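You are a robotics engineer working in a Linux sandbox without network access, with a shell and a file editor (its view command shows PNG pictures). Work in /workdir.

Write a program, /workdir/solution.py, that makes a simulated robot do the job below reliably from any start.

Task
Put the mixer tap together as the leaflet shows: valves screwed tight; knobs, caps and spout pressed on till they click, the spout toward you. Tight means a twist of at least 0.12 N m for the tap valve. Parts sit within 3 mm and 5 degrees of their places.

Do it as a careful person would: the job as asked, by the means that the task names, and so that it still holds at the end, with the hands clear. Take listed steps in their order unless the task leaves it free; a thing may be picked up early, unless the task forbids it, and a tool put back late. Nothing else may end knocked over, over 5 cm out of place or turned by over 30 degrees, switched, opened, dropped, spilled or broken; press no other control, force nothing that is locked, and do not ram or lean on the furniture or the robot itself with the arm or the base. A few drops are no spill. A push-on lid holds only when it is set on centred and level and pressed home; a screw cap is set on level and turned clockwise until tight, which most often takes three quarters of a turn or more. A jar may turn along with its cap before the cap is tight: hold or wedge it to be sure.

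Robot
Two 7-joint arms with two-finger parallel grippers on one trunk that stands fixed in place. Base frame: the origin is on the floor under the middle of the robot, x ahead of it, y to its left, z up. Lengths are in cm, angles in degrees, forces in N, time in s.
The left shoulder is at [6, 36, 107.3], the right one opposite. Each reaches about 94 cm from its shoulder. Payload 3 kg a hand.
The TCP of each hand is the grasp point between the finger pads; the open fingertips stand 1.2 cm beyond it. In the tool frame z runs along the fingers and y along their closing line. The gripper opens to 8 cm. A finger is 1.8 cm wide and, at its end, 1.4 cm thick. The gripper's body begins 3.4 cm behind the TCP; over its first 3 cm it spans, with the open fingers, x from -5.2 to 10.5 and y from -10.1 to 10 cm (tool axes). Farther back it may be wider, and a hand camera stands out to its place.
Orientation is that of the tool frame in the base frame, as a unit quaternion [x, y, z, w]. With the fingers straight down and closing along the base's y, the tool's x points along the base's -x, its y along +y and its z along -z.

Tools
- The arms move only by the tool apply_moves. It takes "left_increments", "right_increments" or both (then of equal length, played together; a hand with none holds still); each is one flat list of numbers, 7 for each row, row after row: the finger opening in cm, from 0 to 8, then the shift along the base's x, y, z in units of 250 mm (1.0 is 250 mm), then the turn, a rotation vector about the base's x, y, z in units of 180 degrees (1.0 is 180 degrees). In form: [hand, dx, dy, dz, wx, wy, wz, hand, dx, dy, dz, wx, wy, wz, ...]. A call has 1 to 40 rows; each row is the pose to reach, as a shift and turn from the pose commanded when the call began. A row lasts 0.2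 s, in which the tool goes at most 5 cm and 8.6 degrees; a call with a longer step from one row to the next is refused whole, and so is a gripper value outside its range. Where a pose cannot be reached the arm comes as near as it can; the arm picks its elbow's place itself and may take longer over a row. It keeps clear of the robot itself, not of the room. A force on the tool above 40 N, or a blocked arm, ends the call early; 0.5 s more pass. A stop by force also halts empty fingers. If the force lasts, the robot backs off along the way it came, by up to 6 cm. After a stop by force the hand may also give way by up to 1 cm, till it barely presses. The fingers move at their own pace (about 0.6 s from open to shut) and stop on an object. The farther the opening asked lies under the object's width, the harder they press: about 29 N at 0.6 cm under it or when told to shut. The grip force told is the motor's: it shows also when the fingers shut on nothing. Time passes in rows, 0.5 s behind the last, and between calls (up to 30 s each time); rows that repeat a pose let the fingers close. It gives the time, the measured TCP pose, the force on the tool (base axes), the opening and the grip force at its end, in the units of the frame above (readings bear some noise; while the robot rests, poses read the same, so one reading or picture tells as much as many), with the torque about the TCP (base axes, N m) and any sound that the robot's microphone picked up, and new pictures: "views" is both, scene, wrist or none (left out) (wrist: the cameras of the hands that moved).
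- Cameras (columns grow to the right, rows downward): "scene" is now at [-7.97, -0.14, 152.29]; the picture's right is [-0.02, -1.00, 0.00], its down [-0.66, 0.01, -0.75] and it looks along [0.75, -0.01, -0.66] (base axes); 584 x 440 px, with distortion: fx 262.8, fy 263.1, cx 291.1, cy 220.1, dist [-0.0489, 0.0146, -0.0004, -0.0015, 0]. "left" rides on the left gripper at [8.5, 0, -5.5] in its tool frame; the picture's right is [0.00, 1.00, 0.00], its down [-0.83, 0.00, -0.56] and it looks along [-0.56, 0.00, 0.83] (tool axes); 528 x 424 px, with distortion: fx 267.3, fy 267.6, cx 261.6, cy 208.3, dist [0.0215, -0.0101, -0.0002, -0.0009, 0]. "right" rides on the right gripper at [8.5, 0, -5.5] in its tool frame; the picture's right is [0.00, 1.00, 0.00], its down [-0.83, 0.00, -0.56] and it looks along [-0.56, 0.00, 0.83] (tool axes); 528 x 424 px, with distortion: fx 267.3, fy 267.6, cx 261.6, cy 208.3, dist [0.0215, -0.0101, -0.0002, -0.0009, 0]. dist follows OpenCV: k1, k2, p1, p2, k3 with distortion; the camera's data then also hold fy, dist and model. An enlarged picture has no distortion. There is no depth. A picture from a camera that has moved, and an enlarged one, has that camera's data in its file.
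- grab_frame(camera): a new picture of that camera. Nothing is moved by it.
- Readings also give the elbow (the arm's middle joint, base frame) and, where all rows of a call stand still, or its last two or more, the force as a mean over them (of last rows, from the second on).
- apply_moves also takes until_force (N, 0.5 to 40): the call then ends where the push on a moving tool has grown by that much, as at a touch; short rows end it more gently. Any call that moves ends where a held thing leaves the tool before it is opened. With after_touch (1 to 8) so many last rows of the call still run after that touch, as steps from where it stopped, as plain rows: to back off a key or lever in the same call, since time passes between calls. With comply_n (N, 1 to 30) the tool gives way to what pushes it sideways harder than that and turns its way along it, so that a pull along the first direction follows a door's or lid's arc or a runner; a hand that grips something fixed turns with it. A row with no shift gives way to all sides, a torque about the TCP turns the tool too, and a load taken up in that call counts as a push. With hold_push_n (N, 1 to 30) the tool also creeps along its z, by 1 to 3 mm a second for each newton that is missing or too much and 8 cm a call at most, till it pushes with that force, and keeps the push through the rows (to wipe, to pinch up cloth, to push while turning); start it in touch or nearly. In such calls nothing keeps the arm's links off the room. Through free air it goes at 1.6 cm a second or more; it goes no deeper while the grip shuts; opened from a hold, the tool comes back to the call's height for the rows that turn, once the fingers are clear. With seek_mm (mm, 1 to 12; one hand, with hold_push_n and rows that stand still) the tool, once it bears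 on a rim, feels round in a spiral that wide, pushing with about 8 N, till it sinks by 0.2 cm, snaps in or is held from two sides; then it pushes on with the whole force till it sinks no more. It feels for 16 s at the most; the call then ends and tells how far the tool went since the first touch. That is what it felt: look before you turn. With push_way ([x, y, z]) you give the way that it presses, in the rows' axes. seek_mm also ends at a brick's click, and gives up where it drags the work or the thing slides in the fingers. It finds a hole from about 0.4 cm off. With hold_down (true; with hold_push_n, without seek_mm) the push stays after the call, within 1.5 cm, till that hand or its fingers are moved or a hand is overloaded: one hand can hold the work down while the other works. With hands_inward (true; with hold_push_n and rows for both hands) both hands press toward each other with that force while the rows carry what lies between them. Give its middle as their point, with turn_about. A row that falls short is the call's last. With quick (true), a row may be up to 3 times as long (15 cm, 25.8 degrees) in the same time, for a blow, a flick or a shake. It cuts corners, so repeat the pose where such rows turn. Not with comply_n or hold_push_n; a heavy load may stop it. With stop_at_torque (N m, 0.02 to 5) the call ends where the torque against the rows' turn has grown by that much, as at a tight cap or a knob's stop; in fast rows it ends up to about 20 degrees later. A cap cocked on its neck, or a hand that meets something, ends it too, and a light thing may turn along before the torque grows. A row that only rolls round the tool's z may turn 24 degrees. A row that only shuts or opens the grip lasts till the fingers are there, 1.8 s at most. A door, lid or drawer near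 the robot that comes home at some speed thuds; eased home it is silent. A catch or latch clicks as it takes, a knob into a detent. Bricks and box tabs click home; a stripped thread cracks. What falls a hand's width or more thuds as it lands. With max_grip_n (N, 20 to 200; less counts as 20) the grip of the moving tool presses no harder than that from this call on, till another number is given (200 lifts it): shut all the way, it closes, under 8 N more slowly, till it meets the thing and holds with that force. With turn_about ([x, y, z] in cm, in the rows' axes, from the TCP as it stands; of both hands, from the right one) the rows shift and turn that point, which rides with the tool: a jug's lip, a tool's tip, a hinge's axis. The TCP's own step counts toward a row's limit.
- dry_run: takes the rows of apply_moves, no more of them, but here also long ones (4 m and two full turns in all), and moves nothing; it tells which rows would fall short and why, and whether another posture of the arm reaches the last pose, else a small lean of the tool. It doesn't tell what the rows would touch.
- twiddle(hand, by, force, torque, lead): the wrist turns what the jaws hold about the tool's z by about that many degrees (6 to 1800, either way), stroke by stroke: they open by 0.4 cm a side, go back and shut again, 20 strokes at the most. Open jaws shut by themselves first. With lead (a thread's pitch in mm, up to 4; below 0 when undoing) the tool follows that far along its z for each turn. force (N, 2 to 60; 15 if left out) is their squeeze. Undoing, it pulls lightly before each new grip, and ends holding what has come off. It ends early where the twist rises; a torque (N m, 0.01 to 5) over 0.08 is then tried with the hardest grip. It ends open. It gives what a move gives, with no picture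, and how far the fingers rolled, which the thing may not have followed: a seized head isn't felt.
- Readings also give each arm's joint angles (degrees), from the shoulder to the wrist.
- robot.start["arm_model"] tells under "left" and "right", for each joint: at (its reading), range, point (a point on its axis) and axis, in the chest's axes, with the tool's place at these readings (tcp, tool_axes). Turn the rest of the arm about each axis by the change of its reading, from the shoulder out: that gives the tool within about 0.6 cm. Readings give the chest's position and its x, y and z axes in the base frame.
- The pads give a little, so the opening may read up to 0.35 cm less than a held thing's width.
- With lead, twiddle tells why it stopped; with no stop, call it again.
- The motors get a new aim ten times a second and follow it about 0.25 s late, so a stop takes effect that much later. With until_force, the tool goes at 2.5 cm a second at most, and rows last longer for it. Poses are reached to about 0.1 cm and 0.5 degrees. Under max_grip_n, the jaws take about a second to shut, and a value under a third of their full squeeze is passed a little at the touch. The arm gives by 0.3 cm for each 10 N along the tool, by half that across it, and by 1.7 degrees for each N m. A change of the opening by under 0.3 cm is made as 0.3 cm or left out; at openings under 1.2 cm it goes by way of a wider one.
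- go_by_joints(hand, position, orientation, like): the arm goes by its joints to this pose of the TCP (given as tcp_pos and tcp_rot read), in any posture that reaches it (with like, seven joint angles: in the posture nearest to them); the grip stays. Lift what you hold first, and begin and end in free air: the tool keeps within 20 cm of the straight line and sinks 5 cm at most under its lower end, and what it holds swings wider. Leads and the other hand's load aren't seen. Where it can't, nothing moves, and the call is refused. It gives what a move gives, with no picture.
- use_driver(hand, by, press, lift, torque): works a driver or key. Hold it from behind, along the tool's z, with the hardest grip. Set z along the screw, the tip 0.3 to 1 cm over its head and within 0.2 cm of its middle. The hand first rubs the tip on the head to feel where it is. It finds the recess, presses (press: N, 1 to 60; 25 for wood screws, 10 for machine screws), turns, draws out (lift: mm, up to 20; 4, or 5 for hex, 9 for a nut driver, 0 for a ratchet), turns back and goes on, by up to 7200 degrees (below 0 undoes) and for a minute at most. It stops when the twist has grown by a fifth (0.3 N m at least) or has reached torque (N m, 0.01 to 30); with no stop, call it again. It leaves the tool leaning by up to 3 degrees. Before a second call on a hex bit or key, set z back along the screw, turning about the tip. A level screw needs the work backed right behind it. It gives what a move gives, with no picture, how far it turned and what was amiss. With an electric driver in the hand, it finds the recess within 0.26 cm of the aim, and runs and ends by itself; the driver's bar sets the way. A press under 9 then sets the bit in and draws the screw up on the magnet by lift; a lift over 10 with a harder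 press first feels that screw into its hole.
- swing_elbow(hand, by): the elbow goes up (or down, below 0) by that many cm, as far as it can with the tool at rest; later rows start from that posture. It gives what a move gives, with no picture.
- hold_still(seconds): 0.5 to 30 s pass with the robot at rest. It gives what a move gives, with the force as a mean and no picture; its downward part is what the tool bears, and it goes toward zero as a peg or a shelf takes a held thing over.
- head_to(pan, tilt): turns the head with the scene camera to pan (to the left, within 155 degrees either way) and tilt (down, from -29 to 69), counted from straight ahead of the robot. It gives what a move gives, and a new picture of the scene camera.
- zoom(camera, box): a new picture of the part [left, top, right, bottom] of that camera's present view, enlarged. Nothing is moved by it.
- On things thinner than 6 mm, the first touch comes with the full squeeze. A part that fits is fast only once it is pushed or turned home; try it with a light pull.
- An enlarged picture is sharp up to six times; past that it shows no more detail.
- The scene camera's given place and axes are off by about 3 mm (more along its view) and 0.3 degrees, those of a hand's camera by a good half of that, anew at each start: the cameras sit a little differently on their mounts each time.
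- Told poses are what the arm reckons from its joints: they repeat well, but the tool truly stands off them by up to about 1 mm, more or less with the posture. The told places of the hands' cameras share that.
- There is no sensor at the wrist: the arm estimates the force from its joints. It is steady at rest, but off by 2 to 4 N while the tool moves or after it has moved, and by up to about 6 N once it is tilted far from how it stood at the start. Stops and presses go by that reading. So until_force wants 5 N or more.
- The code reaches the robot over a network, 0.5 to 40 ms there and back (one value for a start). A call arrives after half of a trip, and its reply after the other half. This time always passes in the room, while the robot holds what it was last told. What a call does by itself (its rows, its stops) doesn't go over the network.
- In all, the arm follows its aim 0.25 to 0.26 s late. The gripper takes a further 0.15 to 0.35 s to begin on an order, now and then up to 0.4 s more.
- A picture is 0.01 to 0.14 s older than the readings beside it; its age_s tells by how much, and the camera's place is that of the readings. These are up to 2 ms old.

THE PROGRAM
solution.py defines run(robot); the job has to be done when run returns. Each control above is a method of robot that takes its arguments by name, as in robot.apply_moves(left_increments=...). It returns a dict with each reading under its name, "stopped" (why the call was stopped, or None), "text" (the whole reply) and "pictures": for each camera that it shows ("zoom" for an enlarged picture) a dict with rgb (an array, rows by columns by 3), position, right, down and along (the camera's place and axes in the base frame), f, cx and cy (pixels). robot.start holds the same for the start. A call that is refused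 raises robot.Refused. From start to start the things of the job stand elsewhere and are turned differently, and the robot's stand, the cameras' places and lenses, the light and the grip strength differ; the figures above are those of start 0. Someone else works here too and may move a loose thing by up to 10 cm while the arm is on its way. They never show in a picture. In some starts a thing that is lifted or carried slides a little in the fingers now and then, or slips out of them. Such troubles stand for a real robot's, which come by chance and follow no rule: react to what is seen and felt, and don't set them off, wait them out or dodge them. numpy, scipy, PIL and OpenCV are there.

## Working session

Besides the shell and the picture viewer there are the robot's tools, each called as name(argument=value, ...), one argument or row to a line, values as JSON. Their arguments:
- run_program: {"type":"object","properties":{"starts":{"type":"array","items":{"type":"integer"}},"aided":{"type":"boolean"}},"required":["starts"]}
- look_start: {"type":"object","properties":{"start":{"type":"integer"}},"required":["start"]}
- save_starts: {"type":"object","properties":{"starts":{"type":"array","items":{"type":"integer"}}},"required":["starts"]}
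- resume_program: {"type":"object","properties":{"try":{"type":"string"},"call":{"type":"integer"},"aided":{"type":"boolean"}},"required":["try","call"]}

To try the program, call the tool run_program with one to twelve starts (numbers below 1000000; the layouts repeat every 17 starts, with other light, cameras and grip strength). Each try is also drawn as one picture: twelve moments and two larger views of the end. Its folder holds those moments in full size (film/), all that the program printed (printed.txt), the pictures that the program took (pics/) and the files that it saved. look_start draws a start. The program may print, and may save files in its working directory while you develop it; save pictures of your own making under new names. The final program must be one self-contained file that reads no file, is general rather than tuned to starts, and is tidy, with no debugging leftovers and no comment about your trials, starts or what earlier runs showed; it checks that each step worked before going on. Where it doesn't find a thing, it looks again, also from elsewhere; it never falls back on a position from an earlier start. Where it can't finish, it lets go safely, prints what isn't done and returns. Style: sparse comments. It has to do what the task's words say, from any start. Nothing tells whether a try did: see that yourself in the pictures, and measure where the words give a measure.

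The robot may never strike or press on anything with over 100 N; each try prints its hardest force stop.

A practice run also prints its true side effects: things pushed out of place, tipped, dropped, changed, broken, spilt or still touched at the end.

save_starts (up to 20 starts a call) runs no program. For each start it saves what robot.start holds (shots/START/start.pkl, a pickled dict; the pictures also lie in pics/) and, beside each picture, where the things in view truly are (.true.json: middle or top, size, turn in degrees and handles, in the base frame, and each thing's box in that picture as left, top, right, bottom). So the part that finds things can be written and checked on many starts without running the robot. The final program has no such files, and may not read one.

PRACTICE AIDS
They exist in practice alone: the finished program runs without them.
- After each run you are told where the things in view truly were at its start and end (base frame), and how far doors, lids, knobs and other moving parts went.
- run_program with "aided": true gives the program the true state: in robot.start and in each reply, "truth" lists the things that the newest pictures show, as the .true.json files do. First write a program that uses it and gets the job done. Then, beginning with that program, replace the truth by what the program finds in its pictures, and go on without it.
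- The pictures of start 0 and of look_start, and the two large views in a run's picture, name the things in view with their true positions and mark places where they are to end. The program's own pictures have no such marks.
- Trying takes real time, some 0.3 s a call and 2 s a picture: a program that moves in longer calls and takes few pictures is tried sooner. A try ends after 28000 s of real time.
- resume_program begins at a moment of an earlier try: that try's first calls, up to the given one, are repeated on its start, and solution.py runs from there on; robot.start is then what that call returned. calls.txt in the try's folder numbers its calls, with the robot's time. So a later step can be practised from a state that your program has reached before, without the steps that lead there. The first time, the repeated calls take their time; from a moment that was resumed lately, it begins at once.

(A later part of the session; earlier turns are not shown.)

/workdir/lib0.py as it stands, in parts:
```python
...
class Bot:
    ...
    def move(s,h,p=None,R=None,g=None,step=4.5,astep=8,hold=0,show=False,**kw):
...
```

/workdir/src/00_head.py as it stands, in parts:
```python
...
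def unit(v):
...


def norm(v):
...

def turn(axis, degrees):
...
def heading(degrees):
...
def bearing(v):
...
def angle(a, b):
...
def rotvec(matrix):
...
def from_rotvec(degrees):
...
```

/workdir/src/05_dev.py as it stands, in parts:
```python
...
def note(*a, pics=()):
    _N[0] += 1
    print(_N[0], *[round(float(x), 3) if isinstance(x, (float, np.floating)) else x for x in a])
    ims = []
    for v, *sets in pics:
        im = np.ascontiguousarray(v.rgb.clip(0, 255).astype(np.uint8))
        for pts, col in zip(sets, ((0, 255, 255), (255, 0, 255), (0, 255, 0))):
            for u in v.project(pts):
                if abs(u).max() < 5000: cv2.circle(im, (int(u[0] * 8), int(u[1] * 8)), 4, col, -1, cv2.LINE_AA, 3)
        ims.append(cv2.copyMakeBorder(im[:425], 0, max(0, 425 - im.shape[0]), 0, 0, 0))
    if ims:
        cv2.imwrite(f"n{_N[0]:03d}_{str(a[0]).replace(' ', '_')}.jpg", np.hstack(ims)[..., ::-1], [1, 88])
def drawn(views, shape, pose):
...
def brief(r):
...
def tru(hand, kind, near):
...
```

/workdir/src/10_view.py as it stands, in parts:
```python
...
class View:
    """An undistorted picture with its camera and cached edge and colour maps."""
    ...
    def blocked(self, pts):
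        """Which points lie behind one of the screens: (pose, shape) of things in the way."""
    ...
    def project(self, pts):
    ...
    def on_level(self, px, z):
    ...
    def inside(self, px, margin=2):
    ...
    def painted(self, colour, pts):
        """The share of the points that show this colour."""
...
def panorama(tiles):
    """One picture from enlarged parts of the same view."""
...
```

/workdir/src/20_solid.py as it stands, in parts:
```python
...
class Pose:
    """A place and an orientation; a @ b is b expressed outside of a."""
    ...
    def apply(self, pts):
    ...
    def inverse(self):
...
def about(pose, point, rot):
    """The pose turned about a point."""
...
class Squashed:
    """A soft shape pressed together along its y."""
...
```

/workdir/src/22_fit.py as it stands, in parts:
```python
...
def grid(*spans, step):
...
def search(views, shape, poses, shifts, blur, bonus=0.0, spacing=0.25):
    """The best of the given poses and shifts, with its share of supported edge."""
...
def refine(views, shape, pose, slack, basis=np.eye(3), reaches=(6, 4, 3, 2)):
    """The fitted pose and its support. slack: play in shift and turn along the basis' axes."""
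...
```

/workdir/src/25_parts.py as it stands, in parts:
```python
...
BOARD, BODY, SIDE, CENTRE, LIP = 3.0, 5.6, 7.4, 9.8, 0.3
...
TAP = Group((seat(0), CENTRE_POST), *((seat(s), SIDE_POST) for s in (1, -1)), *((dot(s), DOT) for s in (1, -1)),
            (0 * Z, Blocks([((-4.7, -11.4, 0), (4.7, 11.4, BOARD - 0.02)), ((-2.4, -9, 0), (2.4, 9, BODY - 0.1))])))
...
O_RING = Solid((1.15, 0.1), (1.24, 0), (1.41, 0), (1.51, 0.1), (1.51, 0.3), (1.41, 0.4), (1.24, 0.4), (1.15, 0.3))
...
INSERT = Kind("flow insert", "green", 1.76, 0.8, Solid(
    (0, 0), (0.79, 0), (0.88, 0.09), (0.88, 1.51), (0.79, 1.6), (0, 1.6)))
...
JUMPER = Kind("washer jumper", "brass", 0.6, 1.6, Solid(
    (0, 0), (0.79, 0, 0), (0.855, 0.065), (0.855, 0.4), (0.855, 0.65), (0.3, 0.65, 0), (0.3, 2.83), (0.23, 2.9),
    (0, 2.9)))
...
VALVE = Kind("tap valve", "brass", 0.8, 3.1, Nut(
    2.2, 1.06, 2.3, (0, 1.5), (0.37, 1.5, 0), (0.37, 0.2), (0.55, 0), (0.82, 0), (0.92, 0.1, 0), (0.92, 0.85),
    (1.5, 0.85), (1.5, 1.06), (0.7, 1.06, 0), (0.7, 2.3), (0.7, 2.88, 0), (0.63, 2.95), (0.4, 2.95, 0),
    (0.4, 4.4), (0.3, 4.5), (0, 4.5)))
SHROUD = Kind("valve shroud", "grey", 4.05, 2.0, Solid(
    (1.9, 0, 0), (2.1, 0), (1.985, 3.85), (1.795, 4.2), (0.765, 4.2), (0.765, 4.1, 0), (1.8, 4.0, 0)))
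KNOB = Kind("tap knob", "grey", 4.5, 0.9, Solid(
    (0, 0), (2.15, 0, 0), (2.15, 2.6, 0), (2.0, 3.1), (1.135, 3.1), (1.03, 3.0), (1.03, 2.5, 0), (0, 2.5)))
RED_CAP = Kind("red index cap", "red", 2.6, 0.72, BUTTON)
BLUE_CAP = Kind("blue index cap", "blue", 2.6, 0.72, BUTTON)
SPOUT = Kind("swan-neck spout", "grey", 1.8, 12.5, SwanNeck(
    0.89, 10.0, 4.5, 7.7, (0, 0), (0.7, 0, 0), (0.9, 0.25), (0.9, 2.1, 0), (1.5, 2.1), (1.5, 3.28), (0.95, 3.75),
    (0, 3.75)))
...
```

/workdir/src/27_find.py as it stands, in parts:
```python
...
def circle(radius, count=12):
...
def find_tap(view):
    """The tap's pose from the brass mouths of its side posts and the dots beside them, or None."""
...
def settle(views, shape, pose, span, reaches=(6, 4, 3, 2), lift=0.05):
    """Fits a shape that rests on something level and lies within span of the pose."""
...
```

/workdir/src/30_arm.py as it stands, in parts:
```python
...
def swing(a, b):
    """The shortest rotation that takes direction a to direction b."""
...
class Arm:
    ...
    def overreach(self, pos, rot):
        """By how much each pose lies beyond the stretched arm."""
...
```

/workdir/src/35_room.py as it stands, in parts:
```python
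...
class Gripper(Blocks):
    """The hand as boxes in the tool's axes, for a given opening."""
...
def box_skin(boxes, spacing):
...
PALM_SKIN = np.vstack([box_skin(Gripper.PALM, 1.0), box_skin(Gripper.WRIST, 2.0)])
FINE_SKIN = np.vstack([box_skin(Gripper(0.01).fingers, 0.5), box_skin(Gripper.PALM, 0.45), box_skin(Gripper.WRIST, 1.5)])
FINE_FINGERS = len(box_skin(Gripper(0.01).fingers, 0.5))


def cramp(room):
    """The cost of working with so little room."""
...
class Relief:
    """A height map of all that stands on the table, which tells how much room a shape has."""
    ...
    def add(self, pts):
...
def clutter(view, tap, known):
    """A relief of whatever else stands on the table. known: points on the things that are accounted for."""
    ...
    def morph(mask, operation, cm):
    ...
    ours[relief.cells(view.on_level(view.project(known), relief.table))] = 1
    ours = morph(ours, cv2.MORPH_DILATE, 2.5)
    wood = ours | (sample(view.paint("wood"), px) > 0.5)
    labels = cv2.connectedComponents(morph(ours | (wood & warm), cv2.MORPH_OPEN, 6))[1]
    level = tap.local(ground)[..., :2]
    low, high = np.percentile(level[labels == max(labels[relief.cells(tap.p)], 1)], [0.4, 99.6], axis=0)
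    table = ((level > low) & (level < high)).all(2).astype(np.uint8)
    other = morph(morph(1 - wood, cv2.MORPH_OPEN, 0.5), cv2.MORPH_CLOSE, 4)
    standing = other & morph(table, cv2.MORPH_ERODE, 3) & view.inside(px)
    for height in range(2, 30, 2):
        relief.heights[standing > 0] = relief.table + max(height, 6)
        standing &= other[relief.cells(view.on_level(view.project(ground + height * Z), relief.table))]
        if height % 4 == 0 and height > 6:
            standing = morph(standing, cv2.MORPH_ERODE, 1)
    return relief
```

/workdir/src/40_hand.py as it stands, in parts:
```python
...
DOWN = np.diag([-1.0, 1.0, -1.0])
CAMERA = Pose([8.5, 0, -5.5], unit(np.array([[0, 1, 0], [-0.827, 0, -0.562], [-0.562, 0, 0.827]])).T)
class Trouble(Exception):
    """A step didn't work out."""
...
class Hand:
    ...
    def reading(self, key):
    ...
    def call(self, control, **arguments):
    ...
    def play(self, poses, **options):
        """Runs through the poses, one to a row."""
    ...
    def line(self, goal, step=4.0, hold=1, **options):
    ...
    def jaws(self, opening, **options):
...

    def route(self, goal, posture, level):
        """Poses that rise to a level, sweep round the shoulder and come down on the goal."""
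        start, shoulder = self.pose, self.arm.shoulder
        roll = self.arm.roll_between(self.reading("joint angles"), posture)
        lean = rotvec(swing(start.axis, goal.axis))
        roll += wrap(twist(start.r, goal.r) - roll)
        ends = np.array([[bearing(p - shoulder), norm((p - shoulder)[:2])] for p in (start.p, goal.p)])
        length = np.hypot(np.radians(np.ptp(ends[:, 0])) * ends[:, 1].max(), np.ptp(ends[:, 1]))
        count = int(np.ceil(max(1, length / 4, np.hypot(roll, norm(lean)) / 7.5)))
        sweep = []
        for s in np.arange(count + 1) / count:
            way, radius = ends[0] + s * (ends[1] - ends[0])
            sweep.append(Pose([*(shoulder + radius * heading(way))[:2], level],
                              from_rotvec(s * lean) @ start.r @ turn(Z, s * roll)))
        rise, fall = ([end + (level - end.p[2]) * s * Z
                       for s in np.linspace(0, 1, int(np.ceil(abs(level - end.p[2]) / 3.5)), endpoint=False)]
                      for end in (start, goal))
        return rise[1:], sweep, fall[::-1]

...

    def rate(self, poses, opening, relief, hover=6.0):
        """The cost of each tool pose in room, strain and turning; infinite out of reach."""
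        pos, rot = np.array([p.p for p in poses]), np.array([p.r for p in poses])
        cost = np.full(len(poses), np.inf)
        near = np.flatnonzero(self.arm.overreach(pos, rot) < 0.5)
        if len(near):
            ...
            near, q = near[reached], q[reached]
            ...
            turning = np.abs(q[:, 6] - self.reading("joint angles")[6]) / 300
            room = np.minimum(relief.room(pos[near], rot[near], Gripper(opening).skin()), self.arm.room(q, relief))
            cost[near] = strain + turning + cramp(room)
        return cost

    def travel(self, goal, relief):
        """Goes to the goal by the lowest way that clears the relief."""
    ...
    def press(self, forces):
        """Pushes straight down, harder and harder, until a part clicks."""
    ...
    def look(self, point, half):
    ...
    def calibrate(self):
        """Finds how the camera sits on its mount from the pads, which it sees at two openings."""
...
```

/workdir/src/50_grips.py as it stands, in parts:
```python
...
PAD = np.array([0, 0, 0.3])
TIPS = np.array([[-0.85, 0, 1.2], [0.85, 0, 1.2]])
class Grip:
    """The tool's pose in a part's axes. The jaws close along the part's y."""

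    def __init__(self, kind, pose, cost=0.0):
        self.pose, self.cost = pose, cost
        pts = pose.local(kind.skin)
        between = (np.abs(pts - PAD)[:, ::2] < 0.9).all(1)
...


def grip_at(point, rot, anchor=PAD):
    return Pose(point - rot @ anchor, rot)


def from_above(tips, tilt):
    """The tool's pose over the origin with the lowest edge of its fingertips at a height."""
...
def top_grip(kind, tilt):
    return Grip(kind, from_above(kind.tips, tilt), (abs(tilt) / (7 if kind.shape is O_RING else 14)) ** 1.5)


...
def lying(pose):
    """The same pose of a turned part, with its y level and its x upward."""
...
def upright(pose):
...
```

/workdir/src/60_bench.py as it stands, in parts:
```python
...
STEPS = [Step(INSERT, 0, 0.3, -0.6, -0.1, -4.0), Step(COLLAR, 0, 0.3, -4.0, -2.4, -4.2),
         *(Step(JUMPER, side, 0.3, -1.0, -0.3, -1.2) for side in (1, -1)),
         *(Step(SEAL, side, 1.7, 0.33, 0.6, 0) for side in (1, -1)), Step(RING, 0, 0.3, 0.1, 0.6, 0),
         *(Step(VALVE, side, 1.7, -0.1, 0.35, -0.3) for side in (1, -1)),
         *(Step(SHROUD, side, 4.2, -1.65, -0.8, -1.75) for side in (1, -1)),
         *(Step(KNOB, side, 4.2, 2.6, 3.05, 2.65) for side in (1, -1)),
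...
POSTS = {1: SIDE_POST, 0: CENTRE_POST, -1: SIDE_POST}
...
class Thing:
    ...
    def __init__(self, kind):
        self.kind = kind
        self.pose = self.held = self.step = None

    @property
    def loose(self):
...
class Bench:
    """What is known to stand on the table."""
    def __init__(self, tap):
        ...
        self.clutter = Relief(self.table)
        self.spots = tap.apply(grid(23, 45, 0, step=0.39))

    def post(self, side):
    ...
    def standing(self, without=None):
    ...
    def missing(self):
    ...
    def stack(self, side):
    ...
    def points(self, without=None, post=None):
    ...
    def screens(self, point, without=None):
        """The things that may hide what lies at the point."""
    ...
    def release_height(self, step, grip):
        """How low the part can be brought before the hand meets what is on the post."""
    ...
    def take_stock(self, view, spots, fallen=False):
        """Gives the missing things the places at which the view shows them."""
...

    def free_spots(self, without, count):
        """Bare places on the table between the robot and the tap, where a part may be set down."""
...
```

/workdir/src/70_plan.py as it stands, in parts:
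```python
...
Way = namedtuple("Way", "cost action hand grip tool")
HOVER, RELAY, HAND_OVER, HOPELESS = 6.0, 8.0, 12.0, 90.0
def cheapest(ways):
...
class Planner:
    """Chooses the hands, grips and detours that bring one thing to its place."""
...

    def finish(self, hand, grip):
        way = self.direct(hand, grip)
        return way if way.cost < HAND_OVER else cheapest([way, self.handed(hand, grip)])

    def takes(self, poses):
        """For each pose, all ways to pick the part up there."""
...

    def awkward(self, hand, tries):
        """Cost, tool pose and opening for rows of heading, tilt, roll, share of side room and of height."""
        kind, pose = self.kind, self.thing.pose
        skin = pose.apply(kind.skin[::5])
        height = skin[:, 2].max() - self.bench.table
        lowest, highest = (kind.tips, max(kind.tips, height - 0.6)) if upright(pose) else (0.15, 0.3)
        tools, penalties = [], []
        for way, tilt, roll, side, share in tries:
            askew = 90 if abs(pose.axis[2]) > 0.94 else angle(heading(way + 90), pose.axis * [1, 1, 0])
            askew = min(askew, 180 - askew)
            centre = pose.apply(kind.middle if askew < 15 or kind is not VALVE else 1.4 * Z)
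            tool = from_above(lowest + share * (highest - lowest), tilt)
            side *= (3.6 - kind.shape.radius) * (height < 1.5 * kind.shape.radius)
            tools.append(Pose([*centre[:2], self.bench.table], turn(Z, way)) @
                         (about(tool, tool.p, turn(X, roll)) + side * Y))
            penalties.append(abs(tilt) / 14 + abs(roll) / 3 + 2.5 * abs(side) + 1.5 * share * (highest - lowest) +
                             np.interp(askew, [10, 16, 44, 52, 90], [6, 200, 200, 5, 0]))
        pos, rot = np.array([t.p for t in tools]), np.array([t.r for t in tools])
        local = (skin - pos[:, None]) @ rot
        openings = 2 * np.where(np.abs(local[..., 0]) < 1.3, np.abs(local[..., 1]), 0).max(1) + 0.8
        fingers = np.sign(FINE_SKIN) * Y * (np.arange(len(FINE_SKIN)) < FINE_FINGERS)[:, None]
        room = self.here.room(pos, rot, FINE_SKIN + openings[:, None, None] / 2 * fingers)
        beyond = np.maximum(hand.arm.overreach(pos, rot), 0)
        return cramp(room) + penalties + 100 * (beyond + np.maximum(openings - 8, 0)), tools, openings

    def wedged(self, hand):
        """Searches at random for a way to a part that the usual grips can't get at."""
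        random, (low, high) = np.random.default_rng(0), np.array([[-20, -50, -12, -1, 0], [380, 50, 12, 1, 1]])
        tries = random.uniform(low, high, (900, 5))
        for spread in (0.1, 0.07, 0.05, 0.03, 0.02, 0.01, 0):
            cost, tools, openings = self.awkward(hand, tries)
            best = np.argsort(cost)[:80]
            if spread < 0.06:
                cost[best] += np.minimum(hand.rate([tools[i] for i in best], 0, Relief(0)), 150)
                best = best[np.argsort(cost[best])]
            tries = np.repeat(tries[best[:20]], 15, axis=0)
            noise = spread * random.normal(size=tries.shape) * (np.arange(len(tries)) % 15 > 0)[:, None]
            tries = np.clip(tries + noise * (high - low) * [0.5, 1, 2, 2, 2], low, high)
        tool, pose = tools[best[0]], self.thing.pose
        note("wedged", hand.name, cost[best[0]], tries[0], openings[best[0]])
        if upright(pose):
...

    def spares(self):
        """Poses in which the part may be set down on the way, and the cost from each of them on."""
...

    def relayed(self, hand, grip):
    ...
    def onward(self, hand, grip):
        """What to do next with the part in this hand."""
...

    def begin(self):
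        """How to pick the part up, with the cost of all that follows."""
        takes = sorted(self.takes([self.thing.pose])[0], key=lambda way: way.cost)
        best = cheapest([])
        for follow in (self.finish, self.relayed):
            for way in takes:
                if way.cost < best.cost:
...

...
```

```bash
cd /workdir && python - <<'E'
s=open('src/50_grips.py').read()
s=s.replace("(7 if kind.shape is O_RING else 14)","(7 if kind.soft else 14)")
s=s.replace('''    """The tool's pose in a part's axes. The jaws close along the part's y."""

    def __init__(self, kind, pose, cost=0.0):
        self.pose, self.cost = pose, cost
''','''    """The tool's pose in a part's axes. A rough grip is only good for setting the part down elsewhere."""

    def __init__(self, kind, pose, cost=0.0, rough=False):
        self.pose, self.cost, self.rough = pose, cost, rough
''')
s=s.replace('''def grip_at(''','''def centred(held):
    """A part's pose in the tool's axes once the pads have squared it up."""
    height = (PAD - held.p) @ held.axis
    axis, y = unit(held.axis * [1, 0, 1]), Y * (1 if held.r[1, 1] >= 0 else -1)
    foot = (held.p + height * held.axis) * [1, 0, 1] - height * axis
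    return Pose(foot, np.column_stack([np.cross(y, axis), y, axis]))


def grip_at(''')
open('src/50_grips.py','w').write(s)

s=open('src/70_plan.py').read()
old=s[s.index("    def awkward("):s.index("    def spares(")]
new='''    def awkward(self, hand, tries):
        """Cost, tool pose and opening for rows of heading, tilt, roll, shifts along x and y, and depth."""
        kind, pose = self.kind, self.thing.pose
        skin = pose.apply(kind.skin[::5])
        height = skin[:, 2].max() - self.bench.table
        lowest, highest = (kind.tips, max(kind.tips, height - 0.6)) if upright(pose) else (0.15, 0.3)
        tools, penalties = [], []
        for way, tilt, roll, ahead, side, share in tries:
            askew = 90 if abs(pose.axis[2]) > 0.94 else angle(heading(way + 90), pose.axis * [1, 1, 0])
            askew = min(askew, 180 - askew)
            centre = pose.apply(kind.middle if askew < 15 or kind is not VALVE else 1.4 * Z)
            tool = from_above(lowest + share * (highest - lowest), tilt)
            ahead *= 0.45 if abs(tilt) < 15 or ahead * tilt < 0 else 0.15
            side *= (3.6 - kind.shape.radius) * (upright(pose) and height < 1.5 * kind.shape.radius)
            tools.append(Pose([*centre[:2], self.bench.table], turn(Z, way)) @
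                         (about(tool, tool.p, turn(X, roll)) + [ahead, side, 0]))
            penalties.append(abs(tilt) / 14 + abs(roll) / 2.5 + 8 * abs(ahead) + 2.5 * abs(side) +
                             1.5 * share * (highest - lowest) +
                             np.interp(askew, [10, 16, 44, 52, 90], [6, 200, 200, 5, 0]))
        pos, rot = np.array([t.p for t in tools]), np.array([t.r for t in tools])
        local = (skin - pos[:, None]) @ rot
        between = (np.abs(local[..., 0]) < 1.6) & (local[..., 2] < 1.8)
        openings = 2 * np.where(between, np.abs(local[..., 1]), 0).max(1) + 0.8
        room = self.here.room(pos, rot, FINE_SKIN + openings[:, None, None] / 2 * FINE_SPREAD)
        beyond = np.maximum(hand.arm.overreach(pos, rot), 0) + np.maximum(openings - 8, 0)
        return cramp(room) + penalties + 100 * beyond, tools, openings

    def wedged(self, hand):
        """Searches at random for a way to a part that the usual grips can't get at."""
        if norm((self.thing.middle - hand.arm.shoulder)[:2]) > 92 or self.kind is SPOUT or self.kind.shape is O_RING:
            return cheapest([])
        random = np.random.default_rng(0)
        low, high = np.array([[-20, -50, -12, -1, -1, 0], [380, 50, 12, 1, 1, 1]])
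        tries = random.uniform(low, high, (900, 6))
        for spread in (0.1, 0.07, 0.05, 0.04, 0.03, 0.02, 0.01, 0):
            cost, tools, openings = self.awkward(hand, tries)
            best = np.argsort(cost)[:80]
            if spread < 0.06:
                cost[best] += np.minimum(hand.rate([tools[i] for i in best], 0, self.here, arm_only=True), 150)
                best = best[np.argsort(cost[best])]
            tries = np.repeat(tries[best[:20]], 15, axis=0)
            noise = spread * random.normal(size=tries.shape) * (np.arange(len(tries)) % 15 > 0)[:, None]
            tries = np.clip(tries + noise * (high - low) * [0.5, 1, 2, 3, 2, 2], low, high)
        tool, rough = tools[best[0]], not upright(self.thing.pose)
        held = tool.inverse() @ self.thing.pose
        grip = Grip(self.kind, (held if rough else centred(held)).inverse(), 4, rough)
        grip.wide = openings[best[0]]
        note("wedged", hand.name, cost[best[0]], tries[0], openings[best[0]])
        return Way(cost[best[0]] + grip.cost, "pick", hand, grip, tool)

    def picks(self):
        ways = self.takes([self.thing.pose])[0]
        if cheapest(ways).cost > 14:
            ways += [self.wedged(hand) for hand in self.hands]
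        return sorted((way for way in ways if way.cost < HOPELESS), key=lambda way: way.cost)

'''
s=s.replace(old,new)
s=s.replace('''        takes = sorted(self.takes([self.thing.pose])[0], key=lambda way: way.cost)
        best = cheapest([])
        for follow in (self.finish, self.relayed):
            for way in takes:''','''        best, picks = cheapest([]), self.picks()
        for follow in follows or (self.finish, self.relayed):
            for way in picks:''')
s=s.replace("    def begin(self):","    def begin(self, follows=None):")
s=s.replace('''    def finish(self, hand, grip):
''','''    def finish(self, hand, grip):
        if grip.rough:
            return cheapest([])
''')
open('src/70_plan.py','w').write(s)
s=open('src/35_room.py').read()
s=s.replace('''FINE_SKIN = np.vstack([box_skin(Gripper(0.01).fingers, 0.5), box_skin(Gripper.PALM, 0.45), box_skin(Gripper.WRIST, 1.5)])
FINE_FINGERS = len(box_skin(Gripper(0.01).fingers, 0.5))
''','''FINE_FINGERS = box_skin(Gripper(0.01).fingers, 0.5)
FINE_SKIN = np.vstack([FINE_FINGERS, box_skin(Gripper.PALM, 0.45), box_skin(Gripper.WRIST, 1.5)])
FINE_SPREAD = np.pad(np.sign(FINE_FINGERS) * Y, ((0, len(FINE_SKIN) - len(FINE_FINGERS)), (0, 0)))
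''')
s=s.replace("morph(table, cv2.MORPH_ERODE, 3)","morph(table, cv2.MORPH_ERODE, 5)")
open('src/35_room.py','w').write(s)
s=open('src/40_hand.py').read()
s=s.replace("def rate(self, poses, opening, relief, hover=6.0):","def rate(self, poses, opening, relief, hover=6.0, arm_only=False):")
s=s.replace('''            room = np.minimum(relief.room(pos[near], rot[near], Gripper(opening).skin()), self.arm.room(q, relief))
''','''            room = self.arm.room(q, relief)
            if not arm_only:
                room = np.minimum(room, relief.room(pos[near], rot[near], Gripper(opening).skin()))
''')
open('src/40_hand.py','w').write(s)
s=open('src/60_bench.py').read()
s=s.replace("        self.pose = self.held = self.step = None\n","        self.pose = self.held = self.step = None\n        self.rough = False\n")
open('src/60_bench.py','w').write(s)
E
cat > src/75_scout.py <<'E'
# ---------------------------------------------------------------- looking round

class Overview:
    """The scene camera's view, enlarged piece by piece as it is needed."""

    def __init__(self, robot, pan, tilt):
        self.robot, self.aim, self.tiles = robot, (pan, tilt), {}
        self.plain = View(robot.head_to(pan=pan, tilt=tilt)["pictures"]["scene"])

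    def of(self, px):
        cell = self.plain.size / 6
        first, last = np.clip(np.array([px.min(0), px.max(0)]) // cell, 0, 5).astype(int)
        keys = list(itertools.product(range(first[0], last[0] + 1), range(first[1], last[1] + 1)))
        for key in keys:
            if key not in self.tiles:
                box = np.clip([key * cell - 2, key * cell + cell + 2], 0, self.plain.size).ravel()
                self.tiles[key] = self.robot.zoom(camera="scene", box=box.tolist())["pictures"]["zoom"]
        return panorama([self.tiles[key] for key in keys])

    def around(self, tap):
        return self.of(self.plain.project(tap.apply(grid(20, 40, 0, step=10))))


class Scout:
    """Moves the hands out of each other's way and finds the things on the table."""

    def __init__(self, robot):
        readings = dict(robot.start)
        self.robot = robot
        self.hands = [Hand(robot, readings, name) for name in ("left", "right")]
        self.bench = self.aim = self.scene_shift = None

    def other(self, hand):
        return self.hands[hand is self.hands[0]]

    def parking(self, hand):
        side = 1 if hand is self.hands[0] else -1
        return Pose([38, 58 * side, 111], turn(Z, 35 * side) @ DOWN)

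    def parked(self, hand):
        return norm(hand.pose.p - self.parking(hand).p) < 2

    def go(self, hand, goal):
        relief, other = self.bench.relief() if self.bench else Relief(0), self.other(hand)
        if self.bench and not self.parked(other):
            relief.add(other.pose.apply(np.vstack([other.skin(), FINE_SKIN])))
        hand.travel(goal, relief)

    def park(self, *hands):
        for hand in sorted(hands, key=lambda h: h.load is not None):
            if not self.parked(hand):
                self.go(hand, self.parking(hand))

    def lookout(self, point, half, slant=0, hands=None, ways=range(0, 360, 30)):
        """A view of the point from a hand that stands so many degrees off straight above it."""
        sight, relief, options = np.array([-np.sin(np.radians(25)), 0, np.cos(np.radians(25))]), self.bench.relief(), []
        for hand in hands or [h for h in self.hands if h.load is None]:
            tries = list(itertools.product((23, 29, 37), ways, (0, 12, 24, 36)))
            rots = [turn(Z, way) @ turn(Y, 25 - off) @ DOWN for _, way, off in tries]
            tools = [Pose(point - rot @ (far * sight + CAMERA.p), rot) for rot, (far, _, _) in zip(rots, tries)]
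            cost = 2 * hand.rate(tools, 8, relief, 0) + [far / 3 + abs(off - slant) / 6 for far, _, off in tries]
            options.append(Way(cost.min() + 2 * self.parked(hand), "look", hand, None, tools[cost.argmin()]))
        way = cheapest(options)
        if way.cost > 50:
            return None
        self.park(self.other(way.hand))
        way.hand.grip = 8.0
        self.go(way.hand, way.tool)
        return way.hand.look(point, half)

    def find_bench(self):
        """Finds the tap with the scene camera and measures it with the hands' cameras."""
        for aim in ((0, 48), (35, 48), (-35, 48), (0, 30), (0, 64)):
            overview = Overview(self.robot, *aim)
            seen = find_tap(overview.of(overview.plain.size * np.array([[0.4], [0.6]])))
            if seen:
                break
        else:
            raise Trouble("the tap isn't in sight")
        self.aim, view = aim, overview.around(seen)
        self.bench = Bench(seen)
        self.bench.clutter = clutter(view, seen, self.bench.points())
        middle, across = seen.apply(SIDE * Z), bearing(seen.r[:, 1])
        views = [self.lookout(middle, 11, 36, [hand], across + ways + np.array([-30, 0, 30]))
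                 for hand in self.hands for ways in (0, 180)]
        views = [v for v in views if v]
        sight = unit(middle - view.pos)
        _, tap = search(views, TAP, [seen + d * sight for d in np.arange(-2.4, 2.5, 0.3)], grid(0.8, 0.8, 0, step=0.1), 0.1)
        support, tap = refine(views, TAP, tap, [3, 3, 3, 0, 0, 3], reaches=(4, 3, 2, 2))
        note("tap", support, seen.p, tap.p, bearing(tap.r[:, 0]), [refine(views[i:i + 2], TAP, tap, [3, 3, 3, 0, 0, 3], reaches=(3, 2))[1].p for i in (0, 2) if views[i:]], pics=drawn(views, TAP, tap))
        if len(views) < 2 or support < 0.25:
            raise Trouble("the tap can't be measured")
        seen = Pose(view.on_level(view.project(middle), tap.p[2] + SIDE) - SIDE * Z, tap.r)
        self.scene_shift = tap.p - refine([view], TAP, seen, [3, 3, 0, 0, 0, 3], reaches=(4, 3, 2))[1].p
        view.pos = view.pos + self.scene_shift
        rough, self.bench = self.bench.clutter, Bench(tap)
        self.bench.clutter = rough
        self.bench.take_stock(view, self.bench.spots)
        self.hunt(self.hidden(view))
        self.bench.clutter = clutter(view, tap, self.bench.points())
        note("survey", [t.kind.name for t in self.bench.missing()], pics=[(View(dict(rgb=cv2.resize(view.rgb, None, fx=.5, fy=.5), position=view.pos, right=view.axes[0], down=view.axes[1], along=view.axes[2], f=view.f / 2, cx=view.c[0] / 2, cy=view.c[1] / 2)),)])

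    def hidden(self, view):
        """Weights for a hunt: high where the view can't show the table."""
        places = self.bench.places + Z
        view.screens = [(self.bench.tap, TAP)] + [(t.pose, t.kind.shape) for t in self.bench.standing()]
        return np.where(view.blocked(places), 1.0, 0.01)

    def hunt(self, weights, fallen=False, looks=12):
        """Looks down on the likeliest places until nothing is missing."""
        bench = self.bench
        near = np.exp(-(np.linalg.norm(bench.places[:, None] - bench.places[::3], axis=2) / 9) ** 2)
        for _ in range(looks):
            if not bench.missing() or weights.max() < 1e-3:
                return
            centre = bench.places[::3][np.argmax(weights @ near)]
            weights[np.linalg.norm(bench.places - centre, axis=1) < 7] *= 0.02
            view = self.lookout(centre, 13)
            if view:
                note("hunt", centre, [t.kind.name for t in bench.missing()], pics=[(view,)])
                for down in (False, True)[:1 + fallen]:
                    bench.take_stock(view, bench.spots, down)
                weights[view.inside(view.project(bench.places), 40) & ~view.blocked(bench.places + Z)] = 0

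    def look_again(self, clue):
        """Searches near the clue, then the whole table, for what has gone missing."""
        bench = self.bench
        near = np.exp(-(np.linalg.norm((bench.places - clue)[:, :2], axis=1) / 8) ** 2)
        self.hunt(near.copy(), True, 2)
        if bench.missing():
            self.park(*self.hands)
            view = Overview(self.robot, *self.aim).around(bench.tap)
            view.pos = view.pos + self.scene_shift
            for down in (False, True):
                bench.take_stock(view, bench.spots, down)
            self.hunt(self.hidden(view) + near, True)
        if bench.missing():
            raise Trouble(f"the {bench.missing()[0].kind.name} can't be found")
E
cat > src/80_job.py <<'E'
# ---------------------------------------------------------------- the job

def held_shape(kind):
    return Squashed(kind.shape, 0.5) if kind.soft else kind.shape


class Job(Scout):
    def __init__(self, robot):
        super().__init__(robot)
        self.clue = None

    def lose(self, thing, why):
        """Marks a thing as missing, to be looked for near where it was."""
        for hand in self.hands:
            if hand.load is thing:
                hand.load, thing.pose = None, hand.pose @ thing.held
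        self.clue = thing.middle
        thing.pose = thing.held = thing.step = None
        raise Trouble(f"the {thing.kind.name} {why}")

    def check_load(self, hand):
        if hand.load and hand.opening < 0.25:
            self.lose(hand.load, "slipped out of the hand")

    def sight(self, hand, thing):
        """Measures where a loose thing lies, from just above it."""
        kind, bench = thing.kind, self.bench
        if kind is SPOUT:
            view = hand.look(thing.pose.apply([2, 0, 7]), 10)
        else:
            view = hand.look(thing.middle, max(kind.shape.radius, kind.shape.top / 2) + 1.5)
        view.screens += bench.screens(thing.middle, thing)
        support, pose = settle([view], kind.shape, thing.pose, 1.1)
        if kind is SPOUT:
            support, pose = refine([view], kind.shape, pose, [0.3, 0.3, 0.05, 3, 3, 5])
        note("sight", kind.name, support, pose.p, pose.p - thing.pose.p, pose.axis, tru(hand, kind, pose), pics=drawn([view], kind.shape, pose))
        if support < 0.27:
            self.lose(thing, "is no longer where it was")
        if bench.on_rack(thing):
            bench.shift_rack((pose.p - thing.pose.p) * [1, 1, 0])
        thing.pose = pose if abs(pose.axis[2]) > 0.94 else lying(pose)

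    def pick(self, thing, way):
        hand, kind, planned = way.hand, thing.kind, thing.pose
        self.park(self.other(hand))
        hand.grip = min(way.grip.wide, 8.0)
        self.go(hand, way.tool + HOVER * Z)
        self.sight(hand, thing)
        tool = thing.pose @ planned.inverse() @ way.tool
        pos, rot = np.array([tool.p, way.tool.p]), np.array([tool.r, way.tool.r])
        room = self.bench.relief(thing).room(pos, rot, FINE_SKIN + hand.grip / 2 * FINE_SPREAD)
        if norm(tool.p - way.tool.p) > 0.12 and (room[0] < min(0.5, room[1]) or hand.arm.overreach(pos, rot)[0] > 0):
            note("replan", room)
            return
        hand.line(tool + 4 * Z, hold=0)
        hand.descend(tool, 12)
        note("down", hand.pose.p - tool.p, room, hand.reading("wrist_force"))
        if norm(hand.pose.p - tool.p) > 0.3:
            raise Trouble(f"the hand didn't get down to the {kind.name}")
        hand.shut(way.grip.width)
        note("grip", hand.opening, way.grip.width, hand.reading("grip_force"))
        least, most = (0.9, 3.1) if kind.soft else (1.6, 5) if way.grip.rough else way.grip.width + np.array([-0.55, 0.5])
        if not max(least, 0.25) < hand.opening < most:
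            hand.jaws(way.grip.wide)
            raise Trouble(f"the jaws didn't close on the {kind.name}")
        held = hand.pose.inverse() @ thing.pose
        thing.held, thing.rough, hand.load = held if way.grip.rough else centred(held), way.grip.rough, thing
        if kind is SPOUT:
            self.draw_spout(hand, thing.pose)
        else:
            hand.line(hand.pose + 3 * Z, step=1.5)
        self.check_load(hand)

    def draw_spout(self, hand, pose):
        """The spout leans in its socket and jams unless it is set straight first."""
        straight = from_rotvec(0.85 * rotvec(swing(pose.axis, Z)))
        hand.line(about(hand.pose, pose.apply(1.05 * Z), straight))
        hand.line(hand.pose + 2.6 * Z, step=0.3)
        hand.line(hand.pose + 2 * Z, step=1)

    def study(self, hand):
        """Measures how the part sits in the hand, and gives its pose."""
        self.check_load(hand)
        thing = hand.load
        kind, shape, pose = thing.kind, held_shape(thing.kind), hand.pose @ thing.held
        if kind is SPOUT:
            view = hand.look(pose.apply(3.5 * Z), 5)
        else:
            view = hand.look(pose.apply(kind.middle), max(shape.radius, shape.top / 2) + 1)
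        axes, reaches = hand.pose.r, (12, 8, 6, 4, 3, 2)
        poses = [about(pose, pose.p, turn(pose.axis, a)) for a in (range(0, 60, 10) if kind is VALVE else (0,))]
        _, near = search([view], shape, poses, grid(0.15, 0, 0, step=0.03) @ axes.T, 0.03)
        support, near = refine([view], shape, near, [0.1, 0.05, 0.02, 1, 1, 3], axes, reaches)
        pad = hand.pose.apply(PAD)
        poses = [about(near, pad, turn(axes[:, 1], a)) for a in range(-24, 25, 4)]
        _, far = search([view], shape, poses, grid(0.8, 0, 0.8, step=0.05) @ axes.T, 0.04)
        better, far = refine([view], shape, far, [0.3, 0.05, 0.3, 1, 5, 3], axes, reaches)
        i = hand.pose.inverse()
        note("held", kind.name, hand.opening, thing.held.p, support, (i @ near).p, (i @ near).axis, better, (i @ far).p, (i @ far).axis, tru(hand, kind, near), pics=drawn([view], shape, near) + drawn([view], shape, far))
        if better > max(0.3, 1.4 * support):
            pose = far
        elif support > 0.15:
            pose = near
        thing.held = hand.pose.inverse() @ pose
        return pose

    def mark(self, hand, step, screens):
        """The middle of the step's post at its shoulder, as this hand's camera finds it."""
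        post = self.bench.post(step.post)
        tall = [t for t in self.bench.stack(step.post) if t.kind in (VALVE, SHROUD, KNOB)]
        shape, pose = (tall[-1].kind.shape, tall[-1].pose) if tall else (POSTS[step.post], post)
        view = hand.look(pose.apply(shape.top * Z), 2.8)
        view.screens += screens + [(t.pose, t.kind.shape) for t in self.bench.stack(step.post) if t.pose is not pose]
        _, found = search([view], shape, [pose], grid(0.3, 0.3, 0, step=0.03), 0.03)
        support, found = refine([view], shape, found, [1, 1, 0.03, 0, 0, 0])
        note("mark", support, found.p - pose.p, pics=drawn([view], shape, found))
        return np.array([*(found if support > 0.25 else pose).p[:2], post.p[2]])

    def lower(self, hand, step, tool, facing):
        """Brings the held part down on its post; gives the post's middle and the height that the foot reached."""
        thing = hand.load
        planned = tool @ thing.held
        self.go(hand, tool + (self.bench.post(step.post).p[2] + step.clear + 2.2 - planned.p[2]) * Z)
        for attempt in range(3):
            pose = self.study(hand)
            if angle(pose.axis, Z) > 12:
                raise Trouble(f"the {thing.kind.name} has turned in the hand")
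            foot = self.mark(hand, step, [(pose, held_shape(thing.kind))])
            rot = facing @ thing.held.r.T if thing.kind is SPOUT else swing(pose.axis, Z) @ hand.pose.r
            level = Pose(foot - rot @ thing.held.p, rot)
            depth = self.bench.release_height(step, Grip(thing.kind, thing.held.inverse()))
            hand.line(level + (step.clear + 0.6) * Z, step=2)
            note("near", hand.pose.p - level.p)
            reply = hand.descend(level + depth * Z, 8, 0.4)
            self.check_load(hand)
            height = hand.pose.p[2] - level.p[2]
            note("in", brief(reply), hand.pose.p - level.p, depth, hand.reading("wrist_force"), tru(hand, thing.kind, hand.pose @ thing.held))
            if height < step.high:
                return foot, height
            hand.line(level + (step.clear + 2.2) * Z, step=2)
        raise Trouble(f"the {thing.kind.name} doesn't go on")

    def let_go(self, hand):
        thing = hand.load
        for opening in (2.2, 2.8, 3.7) if thing.kind.soft else (hand.opening + 0.4, hand.opening + 1.2):
            hand.jaws(opening)
        thing.pose, thing.held, hand.load = hand.pose @ thing.held, None, None

    def inspect(self, hand, thing, step, foot):
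        """Measures a part on its post; tells whether it shows there."""
        kind = thing.kind
        pose = Pose(foot + step.home * Z, self.bench.goal(step, 0).r)
        view = hand.look(pose.apply(kind.middle), 10 if kind is SPOUT else 3.6)
        view.screens += [(t.pose, t.kind.shape) for t in self.bench.stack(step.post) if t is not thing and t.kind is KNOB]
        if kind in (JUMPER, VALVE, SPOUT):
            view.screens.append((Pose(foot), POSTS[step.post]))
        poses = [pose @ Pose(0 * Z, turn(Z, a)) for a in (range(0, 60, 10) if kind is VALVE else (0,))]
        _, pose = search([view], kind.shape, poses, grid(0.09, 0.09, 0.6, step=0.045) + 0.3 * Z, 0.03)
        support, thing.pose = refine([view], kind.shape, pose, [0.05, 0.05, 0.5, 4, 4, 10])
        note("after", kind.name, support, thing.pose.p - foot, thing.pose.axis, tru(hand, kind, thing.pose), pics=drawn([view], kind.shape, thing.pose))
        return support > 0.22

    def seated(self, thing, step, foot):
        return abs(thing.pose.p[2] - foot[2] - step.home) < 0.25 and angle(thing.pose.axis, Z) < 4

    def fit(self, step, way):
        hand, thing, kind = way.hand, way.hand.load, step.kind
        hand.clicked = False
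        foot, height = self.lower(hand, step, way.tool, self.bench.goal(step, 0).r)
        if kind in (KNOB, SPOUT):
            hand.press((18, 26, 30))
        self.let_go(hand)
        thing.step = step
        if kind is VALVE:
            self.screw(hand, thing, foot)
        if kind in (KNOB, RED_CAP, BLUE_CAP) and not hand.clicked:
            self.push_home(hand, foot + (step.home + kind.shape.top) * Z)
        hand.line(hand.pose + 7 * Z, step=2.5)
        if kind is INSERT:
            thing.pose = Pose(foot + step.home * Z)
            view = hand.look(foot, 3)
            shown = view.painted("green", foot + LIP * Z + circle(0.5))
            note("green", shown, tru(hand, kind, thing.pose), pics=[(view,)])
        else:
            shown = self.inspect(hand, thing, step, foot)
            note("seated", shown, self.seated(thing, step, foot), hand.clicked)
        if not shown:
            self.lose(thing, "isn't on its post")

    def push_home(self, hand, top):
        """Presses on the top of a part with the shut fingertips."""
        rot = hand.pose.r
        tips = TIPS @ rot.T
        edge = tips.mean(0) if np.ptp(tips[:, 2]) < 0.1 else 0.3 * tips.mean(0) + 0.7 * tips[tips[:, 2].argmin()]
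        touch = Pose(top - [*edge[:2], tips[:, 2].min()], rot)
        hand.line(Pose([*hand.pose.p[:2], touch.p[2] + 1.2], rot), step=1.5)
        hand.jaws(0)
        hand.line(touch + 1.2 * Z)
        hand.descend(touch + -0.2 * Z, 8, 0.4)
        hand.press((18, 26, 30))

    def screw(self, hand, thing, foot):
        """Takes the valve by its hexagon and turns it until it is tight."""
        hand.jaws(3.5)
        hand.descend(Pose(foot + 2.6 * Z, swing(hand.pose.axis, -Z) @ hand.pose.r), 8, 1)
        for _ in range(3):
            reply = hand.call("twiddle", hand=hand.name, by=900, force=15, torque=0.2, lead=1.5)
            note("twiddle", brief(reply), hand.pose.p - foot, hand.opening)
            if "rose to the torque" in reply["text"]:
                break
        hand.grip = min(hand.opening, 8.0)

    def set_down(self, step, way):
        hand, thing = way.hand, way.hand.load
        if thing.kind is SPOUT:
            self.lower(hand, step._replace(low=-1.5), way.tool, (way.tool @ thing.held).r)
        else:
            planned = way.tool @ thing.held
            self.go(hand, way.tool + 3 * Z)
            pose = hand.pose @ thing.held if thing.rough else self.study(hand)
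            tool = about(hand.pose, pose.p, swing(pose.axis, planned.axis)) + (planned.p - pose.p)
            hand.descend(tool + 0.08 * Z, 8, 0.7)
            self.check_load(hand)
        self.let_go(hand)
        if thing.kind is not SPOUT:
            thing.pose = planned
        hand.line(hand.pose + 4 * Z)

    def hand_over(self, planner, way):
        taker, giver = way.hand, self.other(way.hand)
        thing, kind = giver.load, giver.load.kind
        meetings = planner.meetings(giver, way)
        if not meetings:
            raise Trouble("the hands can't meet")
        note("meet", meetings[0].p, meetings[0].axis, meetings[0].r[:, 0])
        self.go(giver, meetings[0])
        pose = self.study(giver)
        goal = lambda p: p @ centred(giver.pose.inverse() @ p).inverse() @ centred(giver.pose.inverse() @ p) @ way.grip.pose
        pose = giver.pose @ centred(thing.held)
        taker.grip = min(way.grip.wide, 8.0)
        tool = pose @ way.grip.pose
        self.go(taker, tool + -12 * tool.axis)
        taker.line(tool + -4 * tool.axis)
        self.check_load(giver)
        view = taker.look(pose.apply(kind.middle), 3.5)
        view.screens.append((giver.pose, Gripper(giver.opening)))
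        offered = giver.pose @ thing.held
        _, seen = search([view], kind.shape, [offered], grid(0.4, 0.4, 0.4, step=0.05), 0.04)
        support, seen = refine([view], kind.shape, seen, [0.15, 0.15, 0.15, 1, 1, 1])
        note("offer", support, seen.p - offered.p, seen.axis - offered.axis, pics=drawn([view], kind.shape, seen))
        if support > 0.2:
            pose = seen @ offered.inverse() @ pose
        tool = pose @ way.grip.pose
        taker.line(tool + -2.5 * tool.axis, hold=0)
        taker.line(tool, step=1.5, until_force=10)
        if norm(taker.pose.p - tool.p) > 0.3:
            raise Trouble("the hands didn't meet")
        taker.shut(way.grip.width)
        note("took", taker.opening, taker.reading("wrist_force"), giver.reading("wrist_force"))
        if abs(taker.opening - way.grip.width + 0.1) > 0.35:
            taker.jaws(way.grip.wide)
            raise Trouble(f"the other hand didn't get hold of the {kind.name}")
        thing.held, taker.load, giver.load = centred(taker.pose.inverse() @ pose), thing, None
        giver.jaws(giver.opening + 1.6)
        giver.line(giver.pose + -9 * giver.pose.axis)
        self.park(giver)

    def advance(self, step):
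        """Makes the next move toward a step."""
        bench = self.bench
        hand = next((h for h in self.hands if h.load), None)
        if hand is None:
            if bench.missing():
                self.look_again(self.clue)
            things = [t for t in bench.things if t.kind is step.kind and t.loose]
            way, thing = min(((Planner(bench, self.hands, step, t).begin(), t) for t in things), key=lambda w: w[0].cost)
            if way.hand is None:
                raise Trouble(f"the {step.kind.name} can't be got at")
            note("plan", step.kind.name, way.cost, way.hand.name, way.grip.tilt, way.grip.rough, hand_time(self))
            return self.pick(thing, way)
        self.check_load(hand)
        self.park(self.other(hand))
        planner = Planner(bench, self.hands, step, hand.load)
        way = planner.onward(hand, Grip(step.kind, centred(hand.load.held).inverse() if not hand.load.rough else hand.load.held.inverse(), rough=hand.load.rough))
        note("onward", way.action, way.cost)
        if way.cost > 2 * HOPELESS:
            raise Trouble(f"there is no way on with the {step.kind.name}")
        if not hand.load.rough:
            hand.load.held = centred(hand.load.held)
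        if way.action == "hand over":
            self.hand_over(planner, way)
        elif way.action == "set down":
            self.set_down(step, way)
        else:
            self.fit(step, way)

    def clear_the_way(self):
        """Moves the parts that the growing tap would shut in."""
        bench = self.bench
        for thing in sorted(bench.things, key=lambda t: -t.kind.shape.top):
            index = max(i for i, step in enumerate(STEPS) if step.kind is thing.kind)
            if np.abs(bench.tap.local(thing.middle))[:2].max() > 25 or bench.on_rack(thing) or index < 8:
                continue
            planner = Planner(bench, self.hands, STEPS[index], thing)
            now = cheapest(planner.takes([thing.pose])[0]).cost
            for step in STEPS[:index]:
                planner.here.add(bench.goal(step, step.home).apply(step.kind.skin))
            later = cheapest(planner.takes([thing.pose])[0]).cost
            note("later", thing.kind.name, now, later)
            if later > 14 and (later > now + 3 or later > HOPELESS):
                self.persist(lambda: self.move_aside(thing, STEPS[index]))

    def move_aside(self, thing, step):
        """Makes the next move toward having the thing on a free spot; tells when it is there."""
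        if self.bench.missing():
            self.look_again(self.clue)
            return True
        planner = Planner(self.bench, self.hands, step, thing)
        hand = next((h for h in self.hands if h.load), None)
        if hand is None:
            way = planner.begin([planner.relayed])
            note("aside", thing.kind.name, way.cost)
            return way.hand is None or self.pick(thing, way)
        self.set_down(step, planner.relayed(hand, Grip(thing.kind, thing.held.inverse())))
        return True

    def recover(self):
        """Backs the hands off after a mishap."""
        for hand in self.hands:
            try:
                self.check_load(hand)
            except Trouble as trouble:
                print(trouble)
            if not self.parked(hand):
                back = -6 * hand.pose.axis if self.other(hand).load else 5 * Z
                hand.line(hand.pose + back, step=2)

    def persist(self, move):
        """Repeats a move until it tells that it is done."""
        mishaps = 0
        for _ in range(24):
            try:
                if move():
                    return
            except (Trouble, self.robot.Refused) as trouble:
                print(f"Trying again: {trouble}.")
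                self.recover()
                mishaps += 1
                if mishaps > 3:
                    break
        raise Trouble("too many tries")

    def done(self, step):
        return any(t.step is step for t in self.bench.things)

    def run(self):
        for hand in self.hands:
            hand.calibrate()
            hand.grip = 8.0
        self.park(*self.hands)
        self.find_bench()
        self.clear_the_way()
        for step in STEPS:
            self.persist(lambda: self.advance(step) or self.done(step))


def run(robot):
    job = Job(robot)
    try:
        job.run()
        print("The tap is assembled.")
    except Trouble as trouble:
        print(f"Stopped: {trouble}.")
    job.park(*job.hands)
E
python - <<'E'
s=open('/workdir/src/60_bench.py').read()
s=s.replace('''        self.spots = tap.apply(grid(23, 45, 0, step=0.39))
''','''        self.spots, self.places = (tap.apply(grid(23, 45, 0, step=step)) for step in (0.39, 2))
''')
s=s.replace('''    def free_spots(''','''    def on_rack(self, thing):
        if not (self.rack and thing.loose and thing.pose):
            return False
        x, y, z = self.rack.local(thing.pose.p)
        return -19 < x < 4 and abs(y) < 4.5 and z > 1

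    def shift_rack(self, shift):
        for thing in [t for t in self.things if self.on_rack(t)]:
            thing.pose += shift
        self.rack += shift

    def free_spots(''')
open('/workdir/src/60_bench.py','w').write(s)
s=open('/workdir/src/40_hand.py').read()
s=s.replace('''    def route(''','''    def shut(self, width):
        """Closes gently down to a width, then with the whole grip."""
        openings = np.arange(self.opening - 0.5, width, -0.5)
        if len(openings) > 2:
            rows = [v for opening in openings for v in (float(opening), 0, 0, 0, 0, 0, 0)]
            self.call("apply_moves", **{f"{self.name}_increments": rows})
        self.jaws(0)
        self.jaws(0)

    def descend(self, goal, force, step=2.0):
        """Goes straight down on the goal, unless it meets something."""
        drop = self.pose.p[2] - goal.p[2]
        heights = np.linspace(drop, 0, int(np.ceil(max(drop, 0.01) / step)) + 1)[1:]
        return self.play([goal + h * Z for h in (*heights, 0)], until_force=force)

    def route(''')
open('/workdir/src/40_hand.py','w').write(s)
s=open('/workdir/src/05_dev.py').read()
s+='''_T0 = _time.time()
def hand_time(job): return f"t={job.hands[0].readings['time_s']:.0f} real={_time.time() - _T0:.0f} cpu={_time.process_time():.0f}"
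'''
s=s.replace("im[:425], 0, max(0, 425 - im.shape[0])","im[:900], 0, max(0, 425 - im.shape[0])")
open('/workdir/src/05_dev.py','w').write(s)
s=open('/workdir/src/80_job.py').read()
s=s.replace('''        goal = lambda p: p @ centred(giver.pose.inverse() @ p).inverse() @ centred(giver.pose.inverse() @ p) @ way.grip.pose
''','').replace("        pose = self.study(giver)\n","        self.study(giver)\n")
open('/workdir/src/80_job.py','w').write(s)
E
./build.sh; python -c "import solution"
```

```text
(no output)
```

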